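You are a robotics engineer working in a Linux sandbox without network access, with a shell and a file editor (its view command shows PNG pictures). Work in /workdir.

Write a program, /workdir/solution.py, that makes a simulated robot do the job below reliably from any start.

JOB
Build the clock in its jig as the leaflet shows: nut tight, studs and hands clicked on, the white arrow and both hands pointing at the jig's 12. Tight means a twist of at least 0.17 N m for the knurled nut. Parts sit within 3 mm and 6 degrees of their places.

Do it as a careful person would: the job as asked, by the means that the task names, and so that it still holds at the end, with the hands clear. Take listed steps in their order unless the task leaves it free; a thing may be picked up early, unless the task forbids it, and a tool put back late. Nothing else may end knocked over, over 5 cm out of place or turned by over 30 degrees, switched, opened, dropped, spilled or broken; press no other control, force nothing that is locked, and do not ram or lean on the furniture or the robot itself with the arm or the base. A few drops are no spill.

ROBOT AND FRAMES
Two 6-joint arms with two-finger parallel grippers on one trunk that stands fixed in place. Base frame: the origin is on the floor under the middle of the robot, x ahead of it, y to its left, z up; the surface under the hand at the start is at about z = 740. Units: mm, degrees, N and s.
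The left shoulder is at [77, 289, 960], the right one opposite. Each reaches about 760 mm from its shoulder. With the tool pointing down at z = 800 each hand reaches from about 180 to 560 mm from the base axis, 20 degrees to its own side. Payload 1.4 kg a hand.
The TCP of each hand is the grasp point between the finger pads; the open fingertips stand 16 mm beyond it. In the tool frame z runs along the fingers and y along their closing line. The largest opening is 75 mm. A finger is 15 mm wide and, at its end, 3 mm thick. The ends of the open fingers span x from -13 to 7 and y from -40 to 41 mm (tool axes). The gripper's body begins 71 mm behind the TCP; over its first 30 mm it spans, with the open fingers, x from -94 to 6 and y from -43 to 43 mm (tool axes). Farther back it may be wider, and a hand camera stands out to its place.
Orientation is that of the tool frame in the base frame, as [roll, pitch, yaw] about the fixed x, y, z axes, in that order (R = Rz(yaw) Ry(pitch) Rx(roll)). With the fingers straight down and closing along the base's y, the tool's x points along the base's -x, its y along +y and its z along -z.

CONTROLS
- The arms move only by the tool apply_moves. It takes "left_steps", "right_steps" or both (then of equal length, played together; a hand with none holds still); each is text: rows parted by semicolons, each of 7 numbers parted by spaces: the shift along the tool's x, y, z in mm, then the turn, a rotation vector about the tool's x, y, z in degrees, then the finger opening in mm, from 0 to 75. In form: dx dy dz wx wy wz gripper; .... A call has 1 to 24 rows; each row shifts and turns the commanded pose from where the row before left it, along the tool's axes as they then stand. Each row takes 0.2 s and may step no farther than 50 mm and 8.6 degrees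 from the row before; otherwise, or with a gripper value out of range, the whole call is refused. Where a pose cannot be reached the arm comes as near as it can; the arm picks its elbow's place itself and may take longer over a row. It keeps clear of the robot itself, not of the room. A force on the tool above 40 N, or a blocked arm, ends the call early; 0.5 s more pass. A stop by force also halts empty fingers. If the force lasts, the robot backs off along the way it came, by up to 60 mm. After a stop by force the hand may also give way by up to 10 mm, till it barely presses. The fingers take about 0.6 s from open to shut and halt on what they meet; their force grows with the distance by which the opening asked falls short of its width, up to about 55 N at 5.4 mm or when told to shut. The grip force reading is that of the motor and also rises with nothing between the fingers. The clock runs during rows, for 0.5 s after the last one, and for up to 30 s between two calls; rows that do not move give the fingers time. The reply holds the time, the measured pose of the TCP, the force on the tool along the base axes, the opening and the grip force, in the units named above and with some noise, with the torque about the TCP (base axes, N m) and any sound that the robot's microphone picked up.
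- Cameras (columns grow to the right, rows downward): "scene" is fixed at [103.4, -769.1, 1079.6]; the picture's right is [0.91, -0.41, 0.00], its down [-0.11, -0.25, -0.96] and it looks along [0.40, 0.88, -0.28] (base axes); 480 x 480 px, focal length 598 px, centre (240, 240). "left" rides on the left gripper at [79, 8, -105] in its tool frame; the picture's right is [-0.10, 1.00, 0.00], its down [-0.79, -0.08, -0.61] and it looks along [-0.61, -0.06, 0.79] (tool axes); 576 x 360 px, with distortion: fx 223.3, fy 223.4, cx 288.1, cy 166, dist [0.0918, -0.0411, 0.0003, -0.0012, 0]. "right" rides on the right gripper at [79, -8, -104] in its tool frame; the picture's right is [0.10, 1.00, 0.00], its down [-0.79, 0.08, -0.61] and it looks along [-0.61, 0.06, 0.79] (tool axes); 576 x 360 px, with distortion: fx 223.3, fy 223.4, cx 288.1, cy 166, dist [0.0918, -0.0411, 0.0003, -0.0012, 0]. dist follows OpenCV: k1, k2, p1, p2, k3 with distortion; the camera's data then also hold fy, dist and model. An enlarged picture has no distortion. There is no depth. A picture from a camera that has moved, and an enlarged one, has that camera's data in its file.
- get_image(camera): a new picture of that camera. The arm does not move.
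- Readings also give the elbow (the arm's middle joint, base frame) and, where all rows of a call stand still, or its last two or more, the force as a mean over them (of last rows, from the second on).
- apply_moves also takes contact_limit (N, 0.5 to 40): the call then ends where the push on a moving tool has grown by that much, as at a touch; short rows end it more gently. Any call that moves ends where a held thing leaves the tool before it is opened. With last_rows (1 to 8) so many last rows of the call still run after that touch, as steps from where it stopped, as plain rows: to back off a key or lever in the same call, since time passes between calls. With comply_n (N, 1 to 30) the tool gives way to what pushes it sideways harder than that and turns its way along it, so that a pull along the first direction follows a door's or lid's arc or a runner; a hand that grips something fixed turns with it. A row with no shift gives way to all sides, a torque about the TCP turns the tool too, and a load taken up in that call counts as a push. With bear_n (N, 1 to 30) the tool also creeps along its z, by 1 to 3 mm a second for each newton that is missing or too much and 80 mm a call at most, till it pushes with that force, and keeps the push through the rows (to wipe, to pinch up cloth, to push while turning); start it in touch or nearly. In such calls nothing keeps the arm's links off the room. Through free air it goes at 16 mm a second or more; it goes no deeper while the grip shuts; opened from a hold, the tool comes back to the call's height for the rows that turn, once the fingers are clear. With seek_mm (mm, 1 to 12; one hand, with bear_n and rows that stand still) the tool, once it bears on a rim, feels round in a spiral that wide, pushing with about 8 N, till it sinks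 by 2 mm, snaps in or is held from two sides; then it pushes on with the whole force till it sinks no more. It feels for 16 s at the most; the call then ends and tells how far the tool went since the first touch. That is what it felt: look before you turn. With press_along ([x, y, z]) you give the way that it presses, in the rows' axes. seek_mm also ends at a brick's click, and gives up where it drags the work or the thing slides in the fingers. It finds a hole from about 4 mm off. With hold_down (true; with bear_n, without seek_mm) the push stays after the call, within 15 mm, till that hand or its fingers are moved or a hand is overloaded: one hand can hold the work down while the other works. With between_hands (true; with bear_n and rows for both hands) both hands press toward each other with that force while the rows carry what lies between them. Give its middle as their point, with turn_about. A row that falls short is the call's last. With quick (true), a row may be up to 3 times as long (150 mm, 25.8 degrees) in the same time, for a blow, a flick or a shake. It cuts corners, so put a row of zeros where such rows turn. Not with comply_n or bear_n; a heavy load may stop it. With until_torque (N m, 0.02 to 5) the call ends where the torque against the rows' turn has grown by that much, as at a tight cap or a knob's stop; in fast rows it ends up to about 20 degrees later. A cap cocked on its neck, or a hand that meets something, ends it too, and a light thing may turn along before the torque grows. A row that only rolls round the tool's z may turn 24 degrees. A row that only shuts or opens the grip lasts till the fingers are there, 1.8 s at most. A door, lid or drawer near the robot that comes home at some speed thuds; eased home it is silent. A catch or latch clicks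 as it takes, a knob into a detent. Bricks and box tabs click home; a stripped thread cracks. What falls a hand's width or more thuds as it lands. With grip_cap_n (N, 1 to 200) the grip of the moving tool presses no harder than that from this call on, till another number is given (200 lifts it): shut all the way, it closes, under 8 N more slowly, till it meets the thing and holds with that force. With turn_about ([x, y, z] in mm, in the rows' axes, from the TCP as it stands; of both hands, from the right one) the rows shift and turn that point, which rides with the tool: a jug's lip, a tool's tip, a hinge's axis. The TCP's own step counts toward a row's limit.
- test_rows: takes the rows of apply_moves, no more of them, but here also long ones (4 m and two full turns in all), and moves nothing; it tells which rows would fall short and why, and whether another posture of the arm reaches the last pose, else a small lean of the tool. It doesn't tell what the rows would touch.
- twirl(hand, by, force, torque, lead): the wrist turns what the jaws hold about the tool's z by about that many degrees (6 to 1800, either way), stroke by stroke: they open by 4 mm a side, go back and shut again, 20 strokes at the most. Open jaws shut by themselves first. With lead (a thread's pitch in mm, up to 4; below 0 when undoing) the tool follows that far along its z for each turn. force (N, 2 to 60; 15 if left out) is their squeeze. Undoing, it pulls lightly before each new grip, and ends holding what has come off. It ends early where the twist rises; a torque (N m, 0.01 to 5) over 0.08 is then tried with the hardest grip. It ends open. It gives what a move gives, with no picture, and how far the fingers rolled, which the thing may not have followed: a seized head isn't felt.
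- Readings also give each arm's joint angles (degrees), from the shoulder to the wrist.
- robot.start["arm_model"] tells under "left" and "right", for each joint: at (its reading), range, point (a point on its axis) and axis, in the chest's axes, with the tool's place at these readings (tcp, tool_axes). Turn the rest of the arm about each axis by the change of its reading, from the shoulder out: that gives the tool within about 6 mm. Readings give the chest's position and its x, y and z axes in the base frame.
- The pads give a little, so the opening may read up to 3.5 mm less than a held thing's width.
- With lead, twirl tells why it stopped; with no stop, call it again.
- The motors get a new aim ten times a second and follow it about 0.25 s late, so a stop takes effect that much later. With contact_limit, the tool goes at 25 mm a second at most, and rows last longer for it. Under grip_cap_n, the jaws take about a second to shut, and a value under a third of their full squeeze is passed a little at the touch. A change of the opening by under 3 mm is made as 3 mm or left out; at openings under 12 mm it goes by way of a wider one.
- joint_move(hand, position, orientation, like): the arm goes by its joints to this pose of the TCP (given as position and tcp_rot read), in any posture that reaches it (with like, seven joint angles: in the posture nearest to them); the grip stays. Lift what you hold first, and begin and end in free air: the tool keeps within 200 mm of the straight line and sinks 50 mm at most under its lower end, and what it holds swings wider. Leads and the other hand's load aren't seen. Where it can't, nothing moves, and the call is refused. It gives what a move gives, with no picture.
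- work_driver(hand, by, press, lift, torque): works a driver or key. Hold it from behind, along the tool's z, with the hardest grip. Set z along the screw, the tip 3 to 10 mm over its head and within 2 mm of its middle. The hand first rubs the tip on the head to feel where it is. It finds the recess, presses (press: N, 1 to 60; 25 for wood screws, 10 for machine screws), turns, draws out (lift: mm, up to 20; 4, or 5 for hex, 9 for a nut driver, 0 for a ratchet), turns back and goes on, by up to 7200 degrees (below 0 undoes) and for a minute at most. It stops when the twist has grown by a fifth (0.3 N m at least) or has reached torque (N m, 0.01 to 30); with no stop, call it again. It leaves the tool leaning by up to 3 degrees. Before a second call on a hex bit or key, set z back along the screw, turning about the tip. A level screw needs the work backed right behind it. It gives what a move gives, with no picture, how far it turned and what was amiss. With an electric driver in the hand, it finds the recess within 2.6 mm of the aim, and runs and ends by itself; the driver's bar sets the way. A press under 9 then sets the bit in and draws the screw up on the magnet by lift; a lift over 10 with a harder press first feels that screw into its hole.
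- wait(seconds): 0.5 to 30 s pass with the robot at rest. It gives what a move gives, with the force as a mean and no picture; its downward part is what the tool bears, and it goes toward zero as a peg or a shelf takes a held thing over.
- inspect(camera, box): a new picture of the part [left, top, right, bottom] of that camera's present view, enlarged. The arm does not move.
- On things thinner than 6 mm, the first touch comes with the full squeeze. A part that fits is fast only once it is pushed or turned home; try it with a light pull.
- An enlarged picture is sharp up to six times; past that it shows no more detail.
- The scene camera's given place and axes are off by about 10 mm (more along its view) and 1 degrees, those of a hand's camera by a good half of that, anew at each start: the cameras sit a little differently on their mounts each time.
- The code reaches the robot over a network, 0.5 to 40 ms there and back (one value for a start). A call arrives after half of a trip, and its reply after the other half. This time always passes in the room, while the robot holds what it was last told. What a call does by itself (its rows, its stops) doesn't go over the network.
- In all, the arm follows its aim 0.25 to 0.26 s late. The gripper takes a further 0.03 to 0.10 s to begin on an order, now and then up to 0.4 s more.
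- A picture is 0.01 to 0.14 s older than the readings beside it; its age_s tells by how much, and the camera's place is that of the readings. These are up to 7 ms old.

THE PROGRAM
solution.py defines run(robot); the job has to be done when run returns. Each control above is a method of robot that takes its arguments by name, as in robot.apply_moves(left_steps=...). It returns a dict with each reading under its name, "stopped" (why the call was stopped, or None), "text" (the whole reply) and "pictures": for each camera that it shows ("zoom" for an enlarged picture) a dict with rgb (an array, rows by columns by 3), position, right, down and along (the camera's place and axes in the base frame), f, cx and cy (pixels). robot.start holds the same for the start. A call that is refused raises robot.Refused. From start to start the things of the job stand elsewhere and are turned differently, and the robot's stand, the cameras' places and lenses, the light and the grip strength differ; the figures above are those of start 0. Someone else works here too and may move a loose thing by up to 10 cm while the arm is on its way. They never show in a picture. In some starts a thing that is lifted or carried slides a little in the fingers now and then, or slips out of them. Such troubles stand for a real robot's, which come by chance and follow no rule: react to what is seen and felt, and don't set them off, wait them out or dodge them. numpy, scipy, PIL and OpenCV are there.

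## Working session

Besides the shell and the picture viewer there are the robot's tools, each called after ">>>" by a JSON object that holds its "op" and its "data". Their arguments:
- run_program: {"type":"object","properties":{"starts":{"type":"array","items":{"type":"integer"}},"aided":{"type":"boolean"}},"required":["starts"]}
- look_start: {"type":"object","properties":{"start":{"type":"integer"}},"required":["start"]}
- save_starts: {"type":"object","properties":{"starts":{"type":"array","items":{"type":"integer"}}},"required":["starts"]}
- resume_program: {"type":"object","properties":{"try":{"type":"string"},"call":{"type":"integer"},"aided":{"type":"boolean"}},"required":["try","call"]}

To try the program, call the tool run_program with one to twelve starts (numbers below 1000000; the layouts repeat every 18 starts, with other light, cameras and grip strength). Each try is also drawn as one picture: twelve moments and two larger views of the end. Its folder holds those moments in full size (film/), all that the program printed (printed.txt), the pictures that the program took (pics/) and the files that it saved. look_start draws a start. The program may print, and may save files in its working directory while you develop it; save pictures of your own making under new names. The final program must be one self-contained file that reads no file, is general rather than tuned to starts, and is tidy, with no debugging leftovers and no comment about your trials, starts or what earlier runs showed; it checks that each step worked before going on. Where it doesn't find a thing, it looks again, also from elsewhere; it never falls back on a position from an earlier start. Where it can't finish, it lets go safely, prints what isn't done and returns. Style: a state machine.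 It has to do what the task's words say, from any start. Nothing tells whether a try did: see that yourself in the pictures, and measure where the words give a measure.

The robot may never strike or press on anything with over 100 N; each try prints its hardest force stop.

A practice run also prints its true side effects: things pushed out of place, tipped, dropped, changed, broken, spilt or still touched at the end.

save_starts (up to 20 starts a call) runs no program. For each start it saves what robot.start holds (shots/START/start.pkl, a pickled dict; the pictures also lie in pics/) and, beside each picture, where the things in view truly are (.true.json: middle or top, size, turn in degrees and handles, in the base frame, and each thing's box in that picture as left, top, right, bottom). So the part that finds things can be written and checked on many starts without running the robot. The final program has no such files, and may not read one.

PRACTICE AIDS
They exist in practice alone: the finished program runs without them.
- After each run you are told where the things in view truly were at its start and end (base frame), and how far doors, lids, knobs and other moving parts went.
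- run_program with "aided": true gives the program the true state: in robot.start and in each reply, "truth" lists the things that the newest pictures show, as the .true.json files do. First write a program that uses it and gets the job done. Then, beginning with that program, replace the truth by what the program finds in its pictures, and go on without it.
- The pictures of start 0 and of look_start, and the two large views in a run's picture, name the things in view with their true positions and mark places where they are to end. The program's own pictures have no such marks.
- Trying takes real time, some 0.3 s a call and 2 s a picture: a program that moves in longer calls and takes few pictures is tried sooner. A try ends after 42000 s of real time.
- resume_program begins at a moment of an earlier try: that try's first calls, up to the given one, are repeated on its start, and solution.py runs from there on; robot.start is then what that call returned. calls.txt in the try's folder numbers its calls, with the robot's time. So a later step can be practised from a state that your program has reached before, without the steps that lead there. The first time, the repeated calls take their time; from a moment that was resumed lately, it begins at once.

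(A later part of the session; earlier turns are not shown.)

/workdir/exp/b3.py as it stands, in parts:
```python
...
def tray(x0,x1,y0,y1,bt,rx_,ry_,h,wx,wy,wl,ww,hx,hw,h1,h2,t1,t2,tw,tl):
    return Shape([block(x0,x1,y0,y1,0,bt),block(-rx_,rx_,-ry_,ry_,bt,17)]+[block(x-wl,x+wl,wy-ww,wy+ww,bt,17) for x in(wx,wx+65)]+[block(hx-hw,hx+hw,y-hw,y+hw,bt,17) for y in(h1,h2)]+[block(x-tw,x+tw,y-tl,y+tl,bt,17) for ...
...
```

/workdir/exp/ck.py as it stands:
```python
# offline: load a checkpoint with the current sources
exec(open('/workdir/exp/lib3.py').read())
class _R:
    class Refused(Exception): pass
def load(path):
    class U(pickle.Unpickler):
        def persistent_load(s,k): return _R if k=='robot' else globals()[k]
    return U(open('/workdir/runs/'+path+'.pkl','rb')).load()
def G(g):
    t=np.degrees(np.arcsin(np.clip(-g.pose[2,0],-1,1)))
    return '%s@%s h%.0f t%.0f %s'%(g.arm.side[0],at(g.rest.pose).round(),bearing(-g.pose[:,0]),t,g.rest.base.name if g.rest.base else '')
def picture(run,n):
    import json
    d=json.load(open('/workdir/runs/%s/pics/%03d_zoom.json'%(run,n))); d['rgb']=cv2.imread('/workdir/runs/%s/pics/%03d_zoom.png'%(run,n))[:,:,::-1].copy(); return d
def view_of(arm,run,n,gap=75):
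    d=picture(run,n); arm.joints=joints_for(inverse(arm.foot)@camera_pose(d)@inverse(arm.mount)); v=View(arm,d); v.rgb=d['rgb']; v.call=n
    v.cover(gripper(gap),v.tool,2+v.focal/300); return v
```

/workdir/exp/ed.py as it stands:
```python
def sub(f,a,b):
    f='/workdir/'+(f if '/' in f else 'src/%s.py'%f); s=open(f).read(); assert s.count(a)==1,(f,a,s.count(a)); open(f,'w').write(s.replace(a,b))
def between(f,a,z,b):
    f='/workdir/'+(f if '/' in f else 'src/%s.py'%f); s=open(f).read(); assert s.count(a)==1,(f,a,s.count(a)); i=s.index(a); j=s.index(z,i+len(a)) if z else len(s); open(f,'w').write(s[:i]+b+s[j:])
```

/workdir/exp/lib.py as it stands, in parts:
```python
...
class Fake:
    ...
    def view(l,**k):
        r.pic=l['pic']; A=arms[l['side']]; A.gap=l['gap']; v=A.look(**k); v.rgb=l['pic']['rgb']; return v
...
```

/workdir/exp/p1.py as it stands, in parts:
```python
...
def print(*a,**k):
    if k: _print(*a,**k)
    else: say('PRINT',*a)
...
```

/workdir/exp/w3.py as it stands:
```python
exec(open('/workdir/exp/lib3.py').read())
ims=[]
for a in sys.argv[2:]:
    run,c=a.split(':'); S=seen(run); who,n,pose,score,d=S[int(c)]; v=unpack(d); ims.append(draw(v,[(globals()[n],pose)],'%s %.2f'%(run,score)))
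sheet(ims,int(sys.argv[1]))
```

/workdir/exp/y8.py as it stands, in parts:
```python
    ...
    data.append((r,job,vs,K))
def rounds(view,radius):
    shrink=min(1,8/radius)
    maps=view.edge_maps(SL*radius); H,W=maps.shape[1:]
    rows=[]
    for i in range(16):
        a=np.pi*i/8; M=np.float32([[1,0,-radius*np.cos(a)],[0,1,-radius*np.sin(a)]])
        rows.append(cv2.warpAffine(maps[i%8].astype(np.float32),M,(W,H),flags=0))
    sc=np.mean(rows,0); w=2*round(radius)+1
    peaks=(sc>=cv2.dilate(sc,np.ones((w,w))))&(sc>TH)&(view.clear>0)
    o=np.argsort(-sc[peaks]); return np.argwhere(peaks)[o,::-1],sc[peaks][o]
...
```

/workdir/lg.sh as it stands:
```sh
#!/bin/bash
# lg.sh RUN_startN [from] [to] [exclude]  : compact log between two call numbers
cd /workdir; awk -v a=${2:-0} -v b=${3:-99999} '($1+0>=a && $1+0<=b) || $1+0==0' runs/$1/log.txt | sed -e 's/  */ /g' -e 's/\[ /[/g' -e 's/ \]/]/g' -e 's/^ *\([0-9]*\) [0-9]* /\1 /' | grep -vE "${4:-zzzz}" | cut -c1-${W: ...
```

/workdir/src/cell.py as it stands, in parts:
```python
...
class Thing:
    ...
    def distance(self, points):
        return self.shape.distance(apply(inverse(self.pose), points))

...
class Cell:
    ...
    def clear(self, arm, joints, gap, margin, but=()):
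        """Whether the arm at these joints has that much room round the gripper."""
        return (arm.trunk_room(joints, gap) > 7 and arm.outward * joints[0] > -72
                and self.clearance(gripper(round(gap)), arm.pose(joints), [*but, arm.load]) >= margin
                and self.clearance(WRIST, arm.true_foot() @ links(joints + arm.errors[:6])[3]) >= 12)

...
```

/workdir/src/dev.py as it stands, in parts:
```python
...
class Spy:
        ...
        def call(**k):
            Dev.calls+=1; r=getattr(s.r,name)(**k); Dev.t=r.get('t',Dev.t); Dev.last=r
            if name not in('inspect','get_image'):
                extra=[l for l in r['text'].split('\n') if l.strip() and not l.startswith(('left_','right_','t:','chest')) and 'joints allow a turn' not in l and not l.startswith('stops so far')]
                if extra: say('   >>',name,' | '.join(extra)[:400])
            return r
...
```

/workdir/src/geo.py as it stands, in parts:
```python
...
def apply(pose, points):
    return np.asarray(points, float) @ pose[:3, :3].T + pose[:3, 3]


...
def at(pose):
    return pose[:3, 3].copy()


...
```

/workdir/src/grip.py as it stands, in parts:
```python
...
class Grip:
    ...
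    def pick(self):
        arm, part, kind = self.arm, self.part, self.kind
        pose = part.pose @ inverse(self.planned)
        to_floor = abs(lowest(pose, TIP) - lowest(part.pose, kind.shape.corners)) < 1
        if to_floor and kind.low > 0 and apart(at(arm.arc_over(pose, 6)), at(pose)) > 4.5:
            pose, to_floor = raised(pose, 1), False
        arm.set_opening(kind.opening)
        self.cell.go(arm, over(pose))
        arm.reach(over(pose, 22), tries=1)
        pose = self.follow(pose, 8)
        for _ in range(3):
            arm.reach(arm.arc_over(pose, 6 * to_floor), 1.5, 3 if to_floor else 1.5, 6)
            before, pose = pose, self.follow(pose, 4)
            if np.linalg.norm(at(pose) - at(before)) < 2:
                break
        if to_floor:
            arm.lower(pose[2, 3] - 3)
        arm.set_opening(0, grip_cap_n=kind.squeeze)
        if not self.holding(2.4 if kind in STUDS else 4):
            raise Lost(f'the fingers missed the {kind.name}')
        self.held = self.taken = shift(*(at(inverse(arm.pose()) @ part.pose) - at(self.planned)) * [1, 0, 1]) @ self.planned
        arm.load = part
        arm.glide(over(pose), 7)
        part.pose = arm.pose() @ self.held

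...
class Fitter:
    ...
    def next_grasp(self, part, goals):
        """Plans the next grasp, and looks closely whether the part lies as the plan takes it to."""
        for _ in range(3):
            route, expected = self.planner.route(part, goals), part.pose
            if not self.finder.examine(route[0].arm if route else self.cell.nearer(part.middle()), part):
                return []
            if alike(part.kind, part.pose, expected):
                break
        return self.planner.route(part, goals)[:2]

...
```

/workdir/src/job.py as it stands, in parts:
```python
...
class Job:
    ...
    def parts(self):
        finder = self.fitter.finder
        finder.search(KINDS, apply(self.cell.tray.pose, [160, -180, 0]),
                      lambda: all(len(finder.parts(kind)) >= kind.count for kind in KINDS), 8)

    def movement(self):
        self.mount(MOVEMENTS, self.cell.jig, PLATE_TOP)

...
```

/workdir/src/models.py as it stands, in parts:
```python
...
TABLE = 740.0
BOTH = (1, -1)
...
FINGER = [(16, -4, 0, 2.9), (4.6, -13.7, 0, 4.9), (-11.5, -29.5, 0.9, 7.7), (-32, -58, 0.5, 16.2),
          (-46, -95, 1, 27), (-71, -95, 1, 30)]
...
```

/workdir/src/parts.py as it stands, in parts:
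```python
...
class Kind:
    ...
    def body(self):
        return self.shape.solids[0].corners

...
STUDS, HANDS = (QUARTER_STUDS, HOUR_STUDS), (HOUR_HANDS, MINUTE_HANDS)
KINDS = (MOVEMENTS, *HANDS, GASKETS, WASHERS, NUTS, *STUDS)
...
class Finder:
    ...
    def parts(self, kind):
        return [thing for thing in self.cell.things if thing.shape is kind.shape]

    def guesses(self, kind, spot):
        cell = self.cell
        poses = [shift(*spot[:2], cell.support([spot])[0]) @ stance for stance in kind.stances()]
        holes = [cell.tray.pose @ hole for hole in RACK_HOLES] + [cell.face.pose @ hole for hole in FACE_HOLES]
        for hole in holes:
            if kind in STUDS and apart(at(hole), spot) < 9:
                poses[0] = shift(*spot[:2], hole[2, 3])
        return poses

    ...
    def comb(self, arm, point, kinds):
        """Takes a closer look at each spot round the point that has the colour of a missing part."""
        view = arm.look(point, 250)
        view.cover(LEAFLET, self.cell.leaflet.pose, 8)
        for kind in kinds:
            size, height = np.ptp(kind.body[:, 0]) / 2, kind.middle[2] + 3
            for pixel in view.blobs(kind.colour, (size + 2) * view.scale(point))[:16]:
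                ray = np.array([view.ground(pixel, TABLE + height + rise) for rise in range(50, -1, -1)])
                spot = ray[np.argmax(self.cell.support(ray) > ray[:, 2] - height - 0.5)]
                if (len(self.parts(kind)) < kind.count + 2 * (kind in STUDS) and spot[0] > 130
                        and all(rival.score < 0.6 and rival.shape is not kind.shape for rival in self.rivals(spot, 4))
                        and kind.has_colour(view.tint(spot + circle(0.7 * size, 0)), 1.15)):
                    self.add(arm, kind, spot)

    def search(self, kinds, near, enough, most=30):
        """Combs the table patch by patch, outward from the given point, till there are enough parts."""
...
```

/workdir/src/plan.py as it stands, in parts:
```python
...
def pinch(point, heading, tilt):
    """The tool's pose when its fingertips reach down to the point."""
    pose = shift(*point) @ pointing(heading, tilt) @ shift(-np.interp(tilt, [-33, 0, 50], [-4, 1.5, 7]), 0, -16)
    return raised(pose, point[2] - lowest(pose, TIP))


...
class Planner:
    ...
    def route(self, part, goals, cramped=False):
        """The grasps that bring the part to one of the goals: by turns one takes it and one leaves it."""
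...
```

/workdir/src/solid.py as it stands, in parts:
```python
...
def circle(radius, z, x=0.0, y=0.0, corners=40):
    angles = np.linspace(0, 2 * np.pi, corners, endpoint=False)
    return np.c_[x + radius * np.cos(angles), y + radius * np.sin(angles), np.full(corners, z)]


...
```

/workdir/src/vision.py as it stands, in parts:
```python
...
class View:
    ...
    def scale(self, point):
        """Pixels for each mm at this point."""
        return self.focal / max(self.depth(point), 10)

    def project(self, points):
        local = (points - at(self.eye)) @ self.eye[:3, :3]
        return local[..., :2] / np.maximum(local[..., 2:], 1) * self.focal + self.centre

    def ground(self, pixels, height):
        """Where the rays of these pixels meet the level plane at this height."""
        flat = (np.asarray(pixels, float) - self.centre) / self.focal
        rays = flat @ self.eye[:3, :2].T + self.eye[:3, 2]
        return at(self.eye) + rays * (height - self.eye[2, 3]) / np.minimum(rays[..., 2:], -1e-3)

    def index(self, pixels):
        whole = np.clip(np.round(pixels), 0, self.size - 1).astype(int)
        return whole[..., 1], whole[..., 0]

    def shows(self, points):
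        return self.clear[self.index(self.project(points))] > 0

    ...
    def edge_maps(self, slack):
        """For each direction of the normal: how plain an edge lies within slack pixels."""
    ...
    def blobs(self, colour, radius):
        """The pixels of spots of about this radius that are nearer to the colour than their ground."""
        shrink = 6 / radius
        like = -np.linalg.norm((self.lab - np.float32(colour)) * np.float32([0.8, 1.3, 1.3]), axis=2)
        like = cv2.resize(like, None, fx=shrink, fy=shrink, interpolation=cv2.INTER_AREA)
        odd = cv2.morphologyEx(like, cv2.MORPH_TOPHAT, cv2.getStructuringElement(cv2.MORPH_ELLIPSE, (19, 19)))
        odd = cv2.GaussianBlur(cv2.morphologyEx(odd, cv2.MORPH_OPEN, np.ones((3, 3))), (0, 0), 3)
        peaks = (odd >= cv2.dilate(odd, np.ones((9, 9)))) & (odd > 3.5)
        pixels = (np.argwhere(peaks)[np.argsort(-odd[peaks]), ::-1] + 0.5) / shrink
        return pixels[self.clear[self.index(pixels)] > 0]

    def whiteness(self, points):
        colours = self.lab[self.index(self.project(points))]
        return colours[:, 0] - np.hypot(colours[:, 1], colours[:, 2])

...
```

View /workdir/view/a.png

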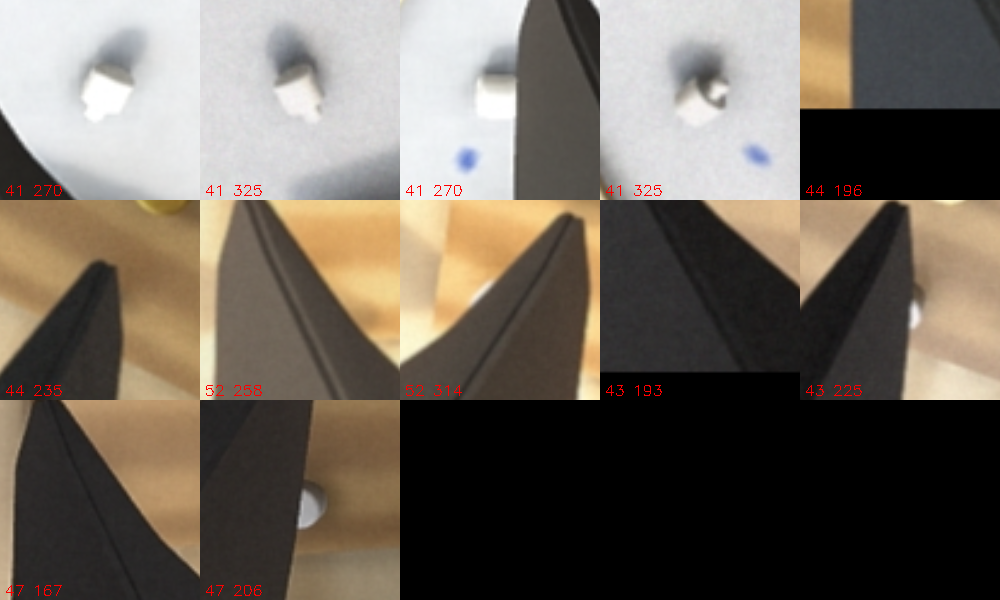

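```bash
cd /workdir && cat > /tmp/e1.py <<'E'
exec(open('/workdir/exp/ed.py').read())
sub('vision','''    def whiteness(self, points):''','''    def rounds(self, radius):
        """The pixels that have edges all round them at about this radius."""
        maps, width = self.edge_maps(0.2 * radius), 2 * round(radius) + 1
        rim = circle(radius, 0, corners=2 * self.BINS).round().astype(int)
        share = np.mean([np.roll(maps[i % self.BINS], (-y, -x), (0, 1)) for i, (x, y, _) in enumerate(rim)], axis=0)
        return self.peaks(share, width, 0.35)

    def peaks(self, heights, width, least):
        """The pixels at the peaks of a map of this view, the highest first."""
        peaks = (heights >= cv2.dilate(heights, np.ones((width, width)))) & (heights > least)
        pixels = (np.argwhere(peaks)[np.argsort(-heights[peaks]), ::-1] + 0.5) * self.size / heights.shape[::-1]
        return pixels[self.clear[self.index(pixels)] > 0]

    def whiteness(self, points):''')
between('vision','''        peaks = (odd >= cv2.dilate''','''    def rounds(''','''        return self.peaks(odd, 9, 3.5)

''')
E
python3 /tmp/e1.py; grep -n -A6 "^def circle" src/*.py; sed '/^def rounds/,$d' exp/y8.py > exp/y9.py && cat >> exp/y9.py <<'E'
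for r,job,vs,K in data:
    for k,p,m in K:
        if m and r[-2:] in ('41','46'):
            for v in vs:
                if v.shows(p):
                    size=np.ptp(k.body[:,0])/2; sc=v.scale(v.ground(v.size/2,TABLE)); c=v.project(p)
                    out=[]
                    for px in (v.blobs(k.colour,(size+2)*sc),v.rounds((size+1)*sc)):
                        d=np.linalg.norm(px-c,axis=1)/sc; out.append((int(d.argmin()),round(float(d.min()),1),len(px)))
                    print(r[-2:],k.name,p.round(),v.call,out)
E
python3 exp/y9.py
```

```text
src/solid.py:5:def circle(radius, z, x=0.0, y=0.0, corners=40):
src/solid.py-6-    angles = np.linspace(0, 2 * np.pi, corners, endpoint=False)
src/solid.py-7-    return np.c_[x + radius * np.cos(angles), y + radius * np.sin(angles), np.full(corners, z)]
src/solid.py-8-
src/solid.py-9-
src/solid.py-10-def polygon(corners, z):
src/solid.py-11-    return np.c_[np.array(corners, float), np.full(len(corners), z)]
41 hour stud [435. 109. 748.] 270 [(34, 15.6, 53), (18, 1.8, 26)]
41 hour stud [435. 109. 748.] 325 [(22, 0.3, 32), (6, 10.5, 11)]
41 hour stud [471.  52. 748.] 325 [(29, 18.4, 32), (5, 7.2, 11)]
46 quarter stud [ 361. -151.  762.] 233 [(10, 17.7, 23), (0, 1.7, 15)]
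46 quarter stud [ 361. -151.  762.] 282 [(20, 6.4, 32), (3, 3.5, 24)]
46 hour stud [402.  70. 749.] 337 [(17, 2.8, 18), (4, 1.8, 11)]
46 quarter stud [ 405. -107.  762.] 233 [(8, 17.2, 23), (3, 1.6, 15)]
46 quarter stud [ 405. -107.  762.] 282 [(21, 3.4, 32), (8, 3.4, 24)]
46 quarter stud [ 405. -107.  762.] 337 [(6, 46.8, 10), (4, 0.7, 11)]
46 hour stud [409.  10. 758.] 282 [(21, 1.3, 45), (5, 1.1, 27)]
```

```bash
cd /workdir && cat > /tmp/e1.py <<'E'
exec(open('/workdir/exp/ed.py').read())
sub('parts','''            for pixel in view.blobs(kind.colour, (size + 2) * view.scale(point))[:16]:
''','''            rounds = view.rounds((size + 1) * view.scale(point))[:20 if kind in STUDS else 3]
            for pixel in (*rounds, *view.blobs(kind.colour, (size + 2) * view.scale(point))[:12]):
''')
sub('parts','''        """Takes a closer look at each spot round the point that has the colour of a missing part."""''',
'''        """Takes a closer look at each spot round the point that has the size and colour of a missing part."""''')
sub('parts','''    def guesses(self, kind, spot):''','''    def missing(self):
        return [kind for kind in KINDS if len(self.parts(kind)) < kind.count]

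    def guesses(self, kind, spot):''')
open('/workdir/src/parts.py','a').write('''
    def search_missing(self, near, most):
        self.search(self.missing(), near, lambda: not self.missing(), most)
''')
between('job','''        finder = self.fitter.finder
        finder.search(KINDS''','''    def movement(self)''','''        for _ in range(3):
            self.fitter.finder.search_missing(apply(self.cell.tray.pose, [160, -180, 0]), 8)

''')
sub('grip','''            route, expected = self.planner.route(part, goals), part.pose
''','''            route, expected = self.planner.route(part, goals), part.pose
            if len(route) > 2:      # a stray part may lie where this one is to be laid down
                self.finder.search_missing(at(route[1].rest.pose), 1)
''')
E
python3 /tmp/e1.py; ./lg.sh 065_start47 1230 1380 | grep -vE "opening|see (look|refit)|reach" | cut -c1-125 | head -70
```

```text
0 == checkpoint STATE SURVEY real 0 cpu 1
1235 LOWER 2.9 l [288.6 -13.3 758.] F [-1.7 0.5 4.4] gap 27.2
1240 held vs plan [-0. 0. 1.2] [0. -1.4 0.1]
1243 LOWER 1.3 l [-2.1 0.3 -0.7] F [-2.1 2. 2.7] gap 10.6
1246 plan hour stud [453.1 -74.7 755.] y150 l90 l@[453. -75. 755.] h-30 t50 > l@[353. 217. 788.] h64 t-40 face
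1249 recognise hour stud True 0.63/0.44/1.00 [454.4 -75.4 754.8] y-30 l90.0
1249 plan hour stud [454.4 -75.4 754.8] y149 l90 l@[454. -75. 755.] h-31 t50 > l@[353. 217. 788.] h64 t-40 face
1249 LEG hour stud l90 l@[454. -75. 755.] h-31 t50 > l@[353. 217. 788.] h64 t-40 face
1259 LOWER 2.5 l [440.3 -68.2 764.8] F [-0.8 0.9 2.7] gap 25.9
1266 held vs plan [2.3 -0.1 -0.8] [0. -2. 0.]
1270 LOWER 3.7 l [-4. -1.2 2.4] F [0.3 -0.6 2.6] gap 10.6
1271 held vs plan [2.7 -0.1 -1.3] [0. -0.5 0.1]
1272 SEEN [1.6 3.8 3.6] 
1273 TOUCH [-0.1 -0.2 -1.5]
1275 held vs plan [2.6 0.1 -1.1] [0.1 -0.5 0.]
1278 LOWER 4.7 l [-3.6 -2.3 3.6] F [-1.5 -0.3 4.3] gap 10.6
1279 held vs plan [2.8 -0. -1.5] [0.2 -0.7 0.1]
1280 SEEN [0.5 4.1 5.2] 
1281 stir l [0.1 -0. 0.4] F [2.4 0.6 3.4] gap 10.6
1282 held vs plan [3.1 0.1 -1.8] [0.4 -0.6 0.]
1283 SEEN [-0.1 -0.4 5.1] 
1283 FELT hour stud False
1286 held vs plan [2.7 0.1 -1.3] [0.1 -0.5 0.]
1289 LOWER 4.9 l [-1.2 -0.8 3.5] F [-0.3 0.9 4.3] gap 10.6
1290 held vs plan [2.9 0.1 -1.6] [0.2 -0.6 0.]
1291 SEEN [0.5 0.7 5.1] 
1292 stir l [0.3 -0.3 0.7] F [1.4 0.3 3.] gap 10.6
1293 held vs plan [3.1 0.1 -1.9] [0.2 -0.5 0.1]
1294 SEEN [0.1 -0.3 5.3] 
1294 FELT hour stud False
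1297 held vs plan [2.5 -0.1 -1.] [0.1 -0.3 0.]
1301 LOWER 4.5 l [-0.5 -1. 3.2] F [0. 0.2 3.2] gap 10.6
1302 held vs plan [2.7 -0. -1.3] [0.1 -0.5 -0.]
1303 SEEN [-0.1 0.8 4.8] 
1304 stir l [0. -0.3 0.4] F [2.2 0.5 3.2] gap 10.6
1305 held vs plan [3. 0. -1.8] [0.2 -0.5 0.1]
1306 SEEN [0.7 -0.1 5.1] 
1306 FELT hour stud False
1309 held vs plan [2.6 0. -1.] [0.1 -0.4 0.1]
1312 LOWER 4.5 l [-1.4 -0.4 3.2] F [1. 2.4 3.9] gap 10.6
1313 held vs plan [2.8 0. -1.5] [0.2 -0.7 0.1]
1314 SEEN [0.5 0.8 4.9] 
1315 stir l [-0.5 0.3 0.8] F [1.9 0.7 2.9] gap 10.6
1316 held vs plan [3.2 0.1 -2.1] [0.2 -0.7 0.1]
1317 SEEN [0.2 0.1 5.6] 
1317 FELT hour stud False
1320 held vs plan [2.5 -0.1 -1.] [0.1 -0.6 0.]
1323 LOWER 5.0 l [-1. 0.4 3.6] F [-0.8 0.7 3.6] gap 10.6
1324 held vs plan [2.8 0. -1.5] [0.2 -0.6 0.]
1325 SEEN [1.1 0.4 4.9] 
1326 stir l [0.5 0.1 0.2] F [0.4 -0.1 1.2] gap 10.6
1327 held vs plan [3. 0.1 -1.7] [0.2 -0.8 0.]
1328 SEEN [0.3 -0.2 5.1] 
1328 FELT hour stud False
1331 held vs plan [2.7 0.1 -1.3] [0. -0.6 0.]
1335 LOWER 5.1 l [-1. -0.4 3.7] F [0.8 -0.4 2.9] gap 10.6
1336 held vs plan [2.8 0. -1.5] [0.1 -0.8 0.]
1337 SEEN [0.4 0.6 4.9] 
1338 stir l [0.1 0.5 0.6] F [2.8 0.4 2.] gap 10.6
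1339 held vs plan [2.9 -0. -1.7] [0.1 -0.7 0.]
1340 SEEN [0.7 -0.2 5.1] 
1340 FELT hour stud False
1343 held vs plan [2.5 -0.1 -1.1] [0.1 -0.7 -0.]
1347 LOWER 4.8 l [-0.7 -0.6 3.4] F [-0.4 1.6 3.9] gap 10.6
1348 held vs plan [2.8 -0. -1.5] [0.2 -0.7 -0.]
1349 SEEN [-0.2 0.8 4.9] 
1350 stir l [0.1 0.4 0.7] F [1.6 1.9 2.2] gap 10.6
1351 held vs plan [3.1 0.1 -1.9] [0.2 -0.9 0.]
1352 SEEN [-0.2 0.2 5.3] 
1352 FELT hour stud False
```

```bash
cd /workdir && python3 exp/w3.py 2 065_start47:1249 065_start47:1266 065_start47:1293 065_start47:1294; grep -E "LEG|PRINT|TOUCH" runs/065_start47/log.txt | awk '$1>1100 && $1<2100' | sed 's/  */ /g' | cut -c1-130
```

```text
1114 1841 LEG hour stud l90 l@[365. -74. 760.] h-30 t50 > l@[445. 78. 788.] h-116 t-40 face
1119 1854 PRINT Trying again: the hour stud has moved.
1125 1863 LEG hour stud l90 l@[365. -73. 760.] h-30 t50 > l@[445. 78. 788.] h-116 t-40 face
1130 1876 PRINT Trying again: the hour stud has moved.
1139 1895 LEG hour stud l90 r@[361. -75. 759.] h-29 t10 > r@[455. -75. 755.] h-30 t10 
1165 1948 LEG hour stud l90 l@[458. -78. 756.] h-31 t50 > l@[445. 78. 788.] h-116 t-40 face
1190 1999 TOUCH [ 0. 0. -0.3]
1227 2066 LEG hour stud l90 l@[281. -21. 745.] h-123 t20 > l@[455. -75. 755.] h-30 t20 
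1249 2108 LEG hour stud l90 l@[454. -75. 755.] h-31 t50 > l@[353. 217. 788.] h64 t-40 face
1273 2154 TOUCH [-0.1 -0.2 -1.5]
1373 2290 PRINT Trying again: the hour stud does not find its place on the face.
1386 2315 LEG hour stud l90 l@[455. -74. 755.] h-32 t50 > l@[324. 183. 788.] h64 t-40 face
1407 2354 TOUCH [-0. -0. -0.4]
1458 2434 LEG hour stud l90 r@[266. 26. 746.] h131 t10 > r@[455. -75. 755.] h60 t10 
1484 2488 LEG hour stud l90 l@[460. -75. 756.] h-31 t50 > l@[468. 191. 788.] h73 t-40 face
1506 2531 TOUCH [-0. -0.1 -0.6]
1612 2684 PRINT Trying again: the hour stud does not find its place on the face.
1626 2712 LEG hour stud l90 l@[463. -81. 756.] h-31 t50 > l@[353. 216. 788.] h103 t-40 face
1652 2763 TOUCH [-0. 0.1 0.8]
1753 2899 PRINT Trying again: the hour stud does not find its place on the face.
1767 2926 LEG hour stud l90 l@[461. -80. 754.] h-34 t50 > l@[470. 191. 788.] h93 t-40 face
1789 2965 TOUCH [ 0. -0. -0.3]
1893 3106 PRINT Trying again: the hour stud does not find its place on the face.
1907 3132 LEG hour stud l90 l@[464. -79. 755.] h-34 t50 > l@[263. -84. 757.] h12 t-30 tray
1929 3176 TOUCH [-0. 0. 0.4]
1944 3201 LEG hour stud l0 l@[269. -83. 757.] h-58 t10 > l@[352. 215. 788.] h-15 t10 face
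1982 3271 LEG hour stud l90 r@[184. 50. 746.] h-10 t-15 > r@[365. -75. 755.] h30 t-10 
2003 3312 LEG hour stud l95 r@[367. -78. 755.] h30 t45 > r@[ 227. -132. 757.] h83 t-40 tray
2025 3354 TOUCH [-0. -0. -0.4]
2041 3382 LEG hour stud l0 l@[ 228. -129. 757.] h-85 t10 > l@[467. 194. 788.] h-16 t10 faceTraceback (most recent call last):
  File "/workdir/exp/w3.py", line 4, in <module>
    run,c=a.split(':'); S=seen(run); who,n,pose,score,d=S[int(c)]; v=unpack(d); ims.append(draw(v,[(globals()[n],pose)],'%s %.2f'%(run,score)))
                                                                                                    ~~~~~~~~~^^^
KeyError: '?'
```

View /workdir/view/a.png

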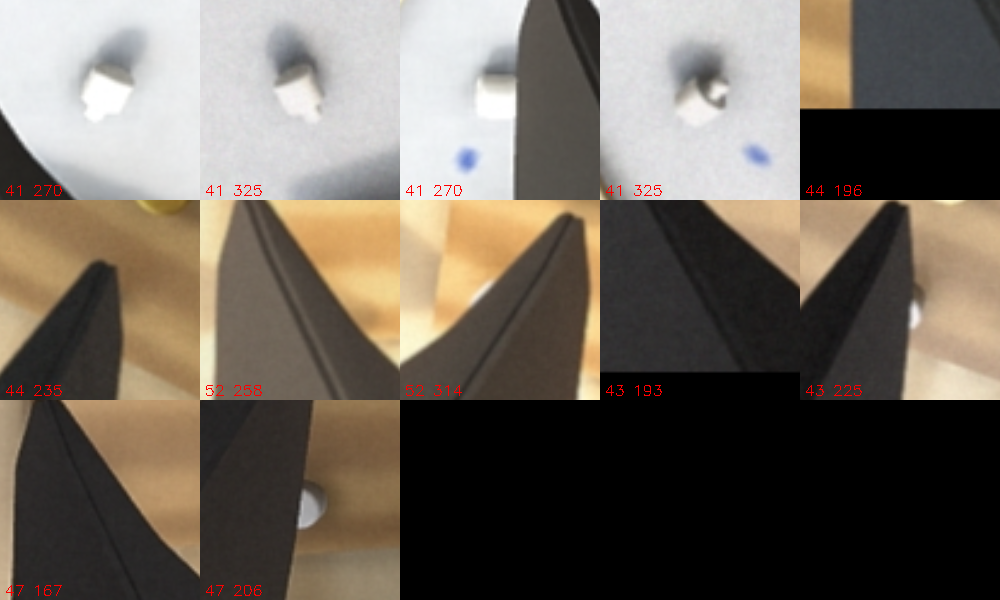

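```bash
cd /workdir && cat > exp/o.py <<'E'
import sys,glob,cv2,numpy as np
# o.py RUN_startK COLS call...   saved overlays -> view/a.png
ims=[cv2.resize(cv2.imread(sorted(glob.glob('/workdir/runs/%s/o/%04d*'%(sys.argv[1],int(c))))[-1]),(576,360)) for c in sys.argv[3:]]; n=int(sys.argv[2])
ims+=[ims[0]*0]*(-len(ims)%n); cv2.imwrite('/workdir/view/a.png',np.vstack([np.hstack(ims[i:i+n]) for i in range(0,len(ims),n)]))
E
python3 exp/o.py 065_start47 2 1271 1272 1293 1294 && echo ok
```

```text
ok
```

View /workdir/view/a.png

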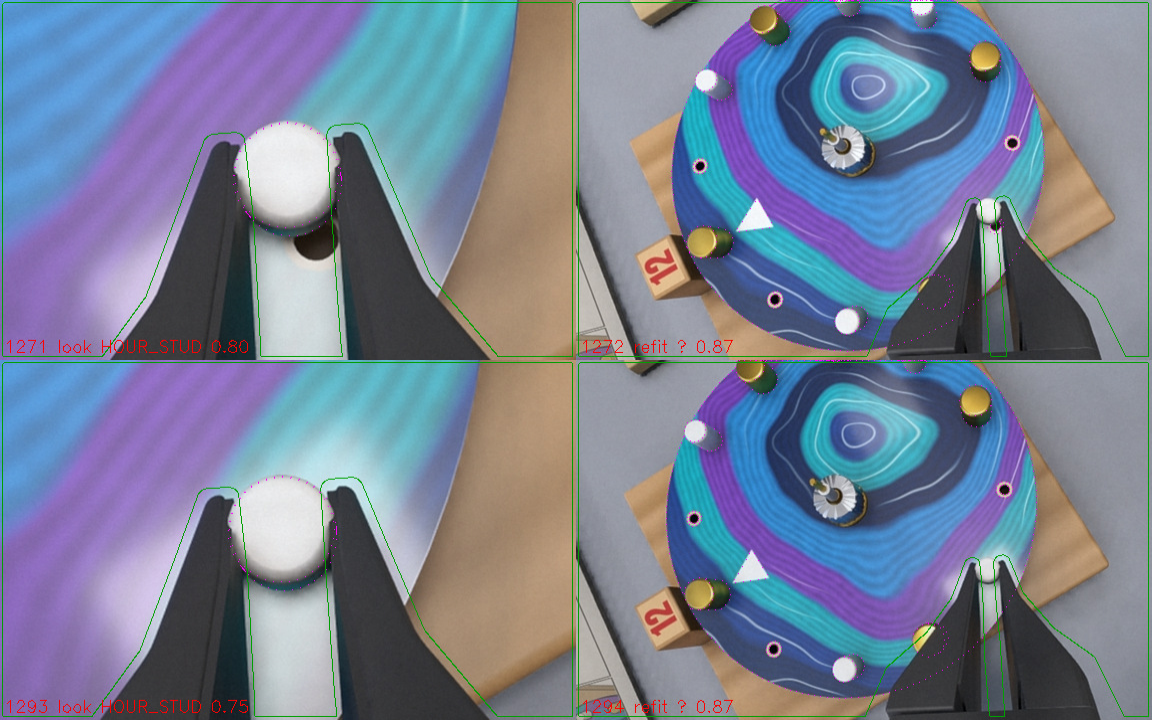

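```bash
cd /workdir && cat > exp/y10.py <<'E'
exec(open('/workdir/exp/ck.py').read())
import re
edge=np.vstack([np.linspace((a[1],s*(5.3+a[k]),a[0]),(b[1],s*(5.3+b[k]),b[0]),30) for a,b in zip(FINGER[1:],FINGER[2:]) for s in BOTH for k in (2,3)])
for d in sorted(glob.glob('/workdir/runs/06[345]_start*')):
    L=open(d+'/log.txt').read().split('\n'); r=d.split('/')[-1]
    for i,l in enumerate(L):
        if '== checkpoint' in l: ck=l.split()[0]
        m=re.search(r'LEG (hour|quarter) stud .*> (\w)@\[(.*?)\] h(-?\d+) t(-\d+) (\w+)',l)
        if m and int(m.group(5))<=-30:
            c=load(r+'/ck_'+ck).cell; base=getattr(c,m.group(6)); p=np.array(m.group(3).split(),float)
            pose=pinch(p+[0,0,2],int(m.group(4)),int(m.group(5))); pts=apply(pose,edge)
            cl=min((t.distance(pts).min(),t.name) for t in c.things if not isinstance(t,Part) or t.seated)
            out=''
            for k in L[i+1:]:
                if 'LEG' in k or 'STATE' in k: break
                h=re.search(r'held vs plan \[(.*?)\]',k)
                if h and not out: x=np.array(h.group(1).split(),float); out='deep %.1f '%(.64*x[0]-.77*x[2])
                if 'FELT' in k: out+=k.split()[-1][0]
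                if 'MISFIT' in k: out+='m'
                if 'snap' in k: out+='S'
            print('%5.1f'%cl[0],cl[1][:5],r[1:3]+'/'+r[9:],l.split()[0],m.group(6),m.group(5),out)
E
python3 exp/y10.py | sort -n | awk '{printf "%s%s",$0,(NR%2?"  |  ":"\n")}'
```

```text
 -2.5 quart 65/53 1283 face -35 deep 0.9 TS  |   -1.0 tray 65/41 1642 tray -40 deep 2.1 T
 -0.4 quart 65/52 1436 face -35 deep 2.9 TS  |    0.6 tray 63/1 1393 tray -35 deep 1.3 T
  0.6 tray 63/1 1491 tray -35 deep 1.2 T  |    0.6 tray 63/2 1210 tray -35 deep 0.3 T
  0.6 tray 65/40 1227 tray -35 deep 2.1 T  |    0.6 tray 65/41 1040 tray -35 deep 0.8 T
  0.6 tray 65/41 1379 tray -35 deep 0.8 T  |    0.6 tray 65/43 1303 tray -35 deep 0.8 T
  0.6 tray 65/45 1320 tray -35 deep 1.4 T  |    0.6 tray 65/46 1299 tray -35 deep 2.2 T
  0.6 tray 65/48 1407 tray -35 deep 1.8 T  |    0.6 tray 65/51 1050 tray -35 deep 2.5 T
  0.6 tray 65/51 1232 tray -35 deep 1.6 T  |    0.6 tray 65/52 1751 tray -35 deep 1.8 T
  0.6 tray 65/53 1178 tray -35 deep 0.7 T  |    0.6 tray 65/53 767 tray -35 deep 1.2 T
  0.8 tray 64/44 1088 tray -35 deep 2.2 T  |    0.9 face 64/36 899 face -40 deep -1.0 TS
  0.9 face 65/47 1386 face -40 deep 1.7 FTmS  |    1.3 tray 65/43 1087 tray -35 deep -1.1 T
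  1.4 face 65/49 1068 face -40 deep 1.2 TS  |    2.7 jig 65/48 1314 face -40 deep 2.0 TmmmS
  2.7 tray 65/40 1136 tray -35 deep 3.4 FT  |    4.1 tray 65/47 2003 tray -40 deep 1.7 T
  4.2 tray 65/49 1205 tray -40 deep 1.2 T  |    4.4 tray 65/40 1298 tray -40 deep 0.2 T
  4.5 face 63/1 1068 face -40 deep 1.4 TmS  |    4.5 face 63/1 1312 face -40 deep 2.2 TmS
  4.5 face 63/1 933 face -40 deep 4.8 FFFFFFFFF  |    4.5 face 63/2 1030 face -40 deep 3.3 TmS
  4.5 face 63/2 1117 face -40   |    4.5 face 64/36 1110 face -40 deep 0.7 TmS
  4.5 face 64/36 1200 face -40 deep 1.5 TmmS  |    4.5 face 64/36 813 face -40 deep 0.2 TmS
  4.5 face 64/44 1157 face -40 deep 2.3 TmS  |    4.5 face 64/44 978 face -40 
  4.5 face 65/40 1041 face -40 deep 1.7 TmS  |    4.5 face 65/40 954 face -40 deep 1.9 TmS
  4.5 face 65/45 1254 face -40 deep 2.0 TS  |    4.5 face 65/45 885 face -40 deep 1.4 TmS
  4.5 face 65/46 1234 face -40 deep 0.8 TSmS  |    4.5 face 65/47 1114 face -40 
  4.5 face 65/47 1125 face -40   |    4.5 face 65/47 1165 face -40 deep 2.0 TmS
  4.5 face 65/47 1249 face -40 deep 2.1 FFFFFFFFF  |    4.5 face 65/47 1484 face -40 deep 3.2 FFFFFFFFF
  4.5 face 65/47 1626 face -40 deep 4.9 FFFFFFFFF  |    4.5 face 65/47 1767 face -40 deep 2.3 FFFFFFFFF
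  4.5 face 65/48 1047 face -40 deep 2.4 TmS  |    4.5 face 65/48 1135 face -40 deep 0.7 TS
  4.5 face 65/49 1140 face -40 deep 2.2 TmS  |    4.5 face 65/49 1305 face -40 deep 2.8 TmS
  4.5 face 65/51 1143 face -40 deep 1.9 TmS  |    4.5 face 65/51 816 face -40 deep -0.2 TS
  4.5 face 65/51 893 face -40 deep 2.0 TmS  |    4.5 face 65/51 979 face -40 deep 1.5 TS
  4.5 face 65/52 1215 face -40 deep 0.3 TS  |    4.5 face 65/52 1298 face -40 deep 4.2 FFFFFFFFF
  4.5 tray 64/39 1098 tray -40 deep 1.0 T  |    4.5 tray 65/43 1227 tray -40 deep -0.6 T
  4.5 tray 65/45 1085 tray -40 deep 0.5 T  |    4.5 tray 65/46 1167 tray -40 deep -0.1 T
  4.5 tray 65/52 1111 tray -40 deep 0.5 T  |    4.5 tray 65/53 1009 tray -40 deep 1.5 T
  5.6 tray 65/45 1158 tray -35 deep -0.3 T  |    5.8 tray 64/39 1026 tray -35 deep 0.3 T
  5.8 tray 64/39 1165 tray -35 deep 2.1 T  |    5.8 tray 64/39 1260 tray -35 deep 1.0 T
  5.8 tray 64/39 1355 tray -35 deep 0.0 T  |    5.8 tray 64/52 916 tray -35 
  5.8 tray 65/41 1248 tray -35 deep 1.1 T  |    5.8 tray 65/41 1448 tray -35 deep 0.0 T
  5.8 tray 65/41 1519 tray -35 deep -0.5 T  |    5.8 tray 65/42 1190 tray -35 deep 1.4 T
  5.8 tray 65/43 1156 tray -35 deep 0.4 T  |    5.8 tray 65/43 844 tray -35 deep -0.6 T
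  5.8 tray 65/46 1422 tray -35 deep 0.6 T  |    5.8 tray 65/48 1219 tray -35 deep 1.2 T
  5.8 tray 65/48 855 tray -35 deep 0.3 T  |    5.8 tray 65/52 1256 tray -35 deep 1.4 T
  5.8 tray 65/52 1480 tray -35 deep 2.1 FFFFFFFFF  |    5.8 tray 65/52 1618 tray -35 deep 1.9 FFFFFFFFF
  5.8 tray 65/53 1082 tray -35 deep 0.3 T  |    7.0 tray 64/36 1288 tray -30 deep 0.6 T
  7.0 tray 64/36 1388 tray -30 deep 1.0 T  |    7.0 tray 65/42 1012 tray -30 deep 2.4 FT
  7.0 tray 65/42 1122 tray -30 deep 1.6 T  |    7.0 tray 65/47 1907 tray -30 deep 1.6 T
```

```bash
cd /workdir && cat > exp/y11.py <<'E'
import re,glob,numpy as np
V=lambda s: np.array(s.split(),float)
for d in sorted(glob.glob('/workdir/runs/06[345]_start*')):
    L=open(d+'/log.txt').read().split('\n'); r=d.split('/')[-1]
    for i,l in enumerate(L):
        m=re.search(r'recognise .* True .*\[(.*?)\]',l)
        if m: p0=V(m.group(1))
        m=re.search(r'LEG (hour|quarter) stud l9\d \w@\[.*?\] h(-?\d+) t(\d+) .*> (\w)@\[(.*?)\] h(-?\d+) t(-\d+) (\w+)',l)
        if m and int(m.group(3))>=45:
            a=np.radians(int(m.group(2))); h=np.array([np.cos(a),np.sin(a),0]); t=np.radians(int(m.group(3))); out=''; fol=[]; low=None; tch=''; seen=''
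            for k in L[i+1:]:
                if 'LEG' in k or 'STATE' in k: break
                x=re.search(r'see look .*?\[(.*?)\]',k)
                if x and low is None: fol.append(V(x.group(1))-p0)
                x=re.search(r'LOWER (\S+) \w \[(.*?)\]',k)
                if x and low is None: low=(V(x.group(2))-p0)@h+16*np.sin(t)+4*np.cos(t)
                x=re.search(r'TOUCH \[(.*?)\]',k)
                if x: tch=V(x.group(1))[2]; tz=last
                x=re.search(r'held vs plan \[(.*?)\]',k)
                if x: last=V(x.group(1))@[.64,0,-.77]
                if 'FELT' in k: out+=k.split()[-1][0]
                if 'MISFIT' in k: out+='m'
                if 'snap' in k: out+='S'
            if tch!='' and low is not None: print('%4.1f'%(tz-tch),r[1:3]+'/'+r[9:],l.split()[0],m.group(8)[0],m.group(3),'fol %.1f %.1f'%(fol[-1]@h,fol[-1][2]),'kin %.1f'%(low+2),out[:4])
E
python3 exp/y11.py | sort -n | awk '{printf "%s%s",$0,(NR%2?"  |  ":"\n")}'
```

```text
-3.4 65/43 1087 t 45 fol 0.2 1.9 kin -0.8 T  |  -3.0 65/43 844 t 45 fol 0.1 0.7 kin -0.3 T
-2.6 65/41 1448 t 45 fol 0.1 1.4 kin -0.5 T  |  -2.5 64/39 1026 t 45 fol 0.2 -1.6 kin 0.0 T
-2.3 64/39 1355 t 45 fol 0.1 1.5 kin -0.0 T  |  -2.3 65/43 1156 t 45 fol 0.1 2.3 kin -0.3 T
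-1.9 64/36 1288 t 50 fol 0.2 1.6 kin -0.1 T  |  -1.6 65/46 1422 t 45 fol 0.2 0.2 kin 0.6 T
-1.5 65/45 1158 t 45 fol 0.1 1.3 kin -0.5 T  |  -1.5 65/51 816 f 50 fol 0.0 -2.4 kin -0.3 TS
-1.4 65/43 1303 t 45 fol 0.3 1.3 kin 0.7 T  |  -1.3 65/41 1519 t 45 fol -0.1 -1.6 kin -0.2 T
-1.3 65/52 1215 f 50 fol -0.2 -1.1 kin -0.8 TS  |  -1.2 65/48 855 t 45 fol 0.1 1.7 kin 0.9 T
-1.2 65/53 1082 t 45 fol -0.1 0.9 kin 0.2 T  |  -1.1 63/2 1210 t 45 fol -0.4 2.0 kin -1.1 T
-1.1 65/41 1248 t 45 fol -0.2 -0.4 kin 0.8 T  |  -1.1 65/53 767 t 45 fol -0.1 0.0 kin 1.0 T
-1.0 65/42 1190 t 45 fol 0.0 0.9 kin 0.9 T  |  -0.9 65/53 1178 t 45 fol -0.2 0.1 kin -0.1 T
-0.8 65/41 1379 t 45 fol -0.1 0.3 kin 1.2 T  |  -0.8 65/45 1320 t 45 fol 0.1 -2.1 kin 1.4 T
-0.8 65/48 1219 t 45 fol -0.2 0.1 kin 0.0 T  |  -0.6 64/36 1388 t 50 fol -0.6 -3.0 kin -1.1 T
-0.5 64/39 1260 t 45 fol -0.1 -0.5 kin 0.7 T  |  -0.4 63/1 1491 t 45 fol -0.2 1.8 kin 0.2 T
-0.4 64/36 899 f 50 fol -0.1 0.6 kin -0.9 TS  |  -0.3 65/46 1299 t 45 fol 0.1 0.3 kin 1.4 T
-0.3 65/51 979 f 50 fol 0.2 -0.1 kin 1.1 TS  |  -0.2 65/52 1436 f 55 fol -0.1 0.3 kin 0.1 TS
-0.1 65/41 1040 t 45 fol -0.3 -1.6 kin -0.6 T  |  -0.1 65/48 1407 t 45 fol -0.1 -0.8 kin 1.0 T
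 0.1 65/40 1227 t 45 fol 0.0 0.3 kin 1.6 T  |   0.1 65/46 1234 f 50 fol -0.7 0.1 kin -0.0 TSmS
 0.2 63/1 1393 t 45 fol -0.1 1.9 kin 0.8 T  |   0.3 65/42 1122 t 50 fol 0.1 0.9 kin 1.5 T
 0.3 65/49 1068 f 50 fol 0.1 1.7 kin 0.7 TS  |   0.5 64/36 813 f 50 fol -0.1 0.8 kin 0.6 TmS
 0.5 65/48 1135 f 50 fol -0.2 1.4 kin -0.8 TS  |   0.7 63/1 1312 f 50 fol 0.1 -0.7 kin 0.9 TmS
 0.7 64/44 1088 t 45 fol -0.2 0.5 kin 0.9 T  |   0.7 65/45 1254 f 50 fol 0.2 -0.4 kin 2.0 TS
 0.8 65/40 954 f 50 fol -0.0 1.4 kin 1.3 TmS  |   0.8 65/51 1050 t 45 fol 0.2 1.4 kin 1.1 T
 0.8 65/51 1232 t 45 fol -0.1 0.7 kin 1.1 T  |   1.0 64/44 1157 f 50 fol -0.2 1.3 kin 1.3 TmS
 1.0 65/40 1041 f 50 fol -0.2 1.0 kin 0.7 TmS  |   1.1 64/36 1110 f 50 fol -0.4 1.0 kin -0.1 TmS
 1.1 64/36 1200 f 50 fol -0.4 1.1 kin 0.0 TmmS  |   1.1 65/45 885 f 50 fol 0.2 -0.1 kin 2.2 TmS
 1.1 65/52 1751 t 45 fol -0.3 -0.2 kin 0.5 T  |   1.2 63/1 1068 f 51 fol 0.1 0.2 kin 0.3 TmS
 1.2 65/47 2003 t 45 fol 0.3 0.5 kin 1.5 T  |   1.3 64/39 1165 t 45 fol -0.2 0.4 kin 0.6 T
 1.3 65/48 1314 f 50 fol -0.1 0.8 kin 1.4 Tmmm  |   1.4 65/49 1140 f 50 fol 0.1 1.5 kin 1.0 TmS
 1.5 65/47 1907 t 50 fol -0.4 -0.1 kin 1.1 T  |   1.6 65/51 1143 f 50 fol 0.0 0.5 kin 1.5 TmS
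 1.7 65/48 1047 f 50 fol -0.0 -0.9 kin 1.7 TmS  |   1.8 65/51 893 f 50 fol -0.5 1.1 kin -0.0 TmS
 2.0 65/52 1256 t 45 fol -0.1 1.4 kin 1.2 T  |   2.1 65/40 1136 t 45 fol -0.1 1.1 kin 1.9 FT
 2.1 65/49 1305 f 50 fol -0.1 1.1 kin 3.1 TmS  |   2.5 63/2 1030 f 51 fol 0.1 -0.6 kin 3.5 TmS
 2.8 65/42 1012 t 50 fol -0.2 1.7 kin 1.8 FT  |   2.8 65/47 1386 f 50 fol -0.4 -0.1 kin 0.1 FTmS
 2.9 65/47 1165 f 50 fol -0.5 -0.8 kin 0.4 TmS  |   3.0 65/52 1480 t 45 fol -0.5 0.4 kin 1.3 FFFF
 3.4 65/47 1767 f 50 fol -0.6 1.0 kin 1.1 FFFF  |   3.4 65/52 1298 f 50 fol -0.3 2.0 kin 3.0 FFFF
 3.8 65/52 1618 t 45 fol -0.4 0.5 kin 0.6 FFFF  |   4.1 65/47 1484 f 50 fol -0.6 -0.8 kin 1.5 FFFF
 4.2 65/47 1249 f 50 fol -0.5 0.8 kin 1.0 FFFF  |   4.5 65/47 1626 f 50 fol -1.1 -0.9 kin 2.6 FFFF
 4.9 63/1 933 f 50 fol 0.0 2.0 kin 4.3 FFFF  |  
```

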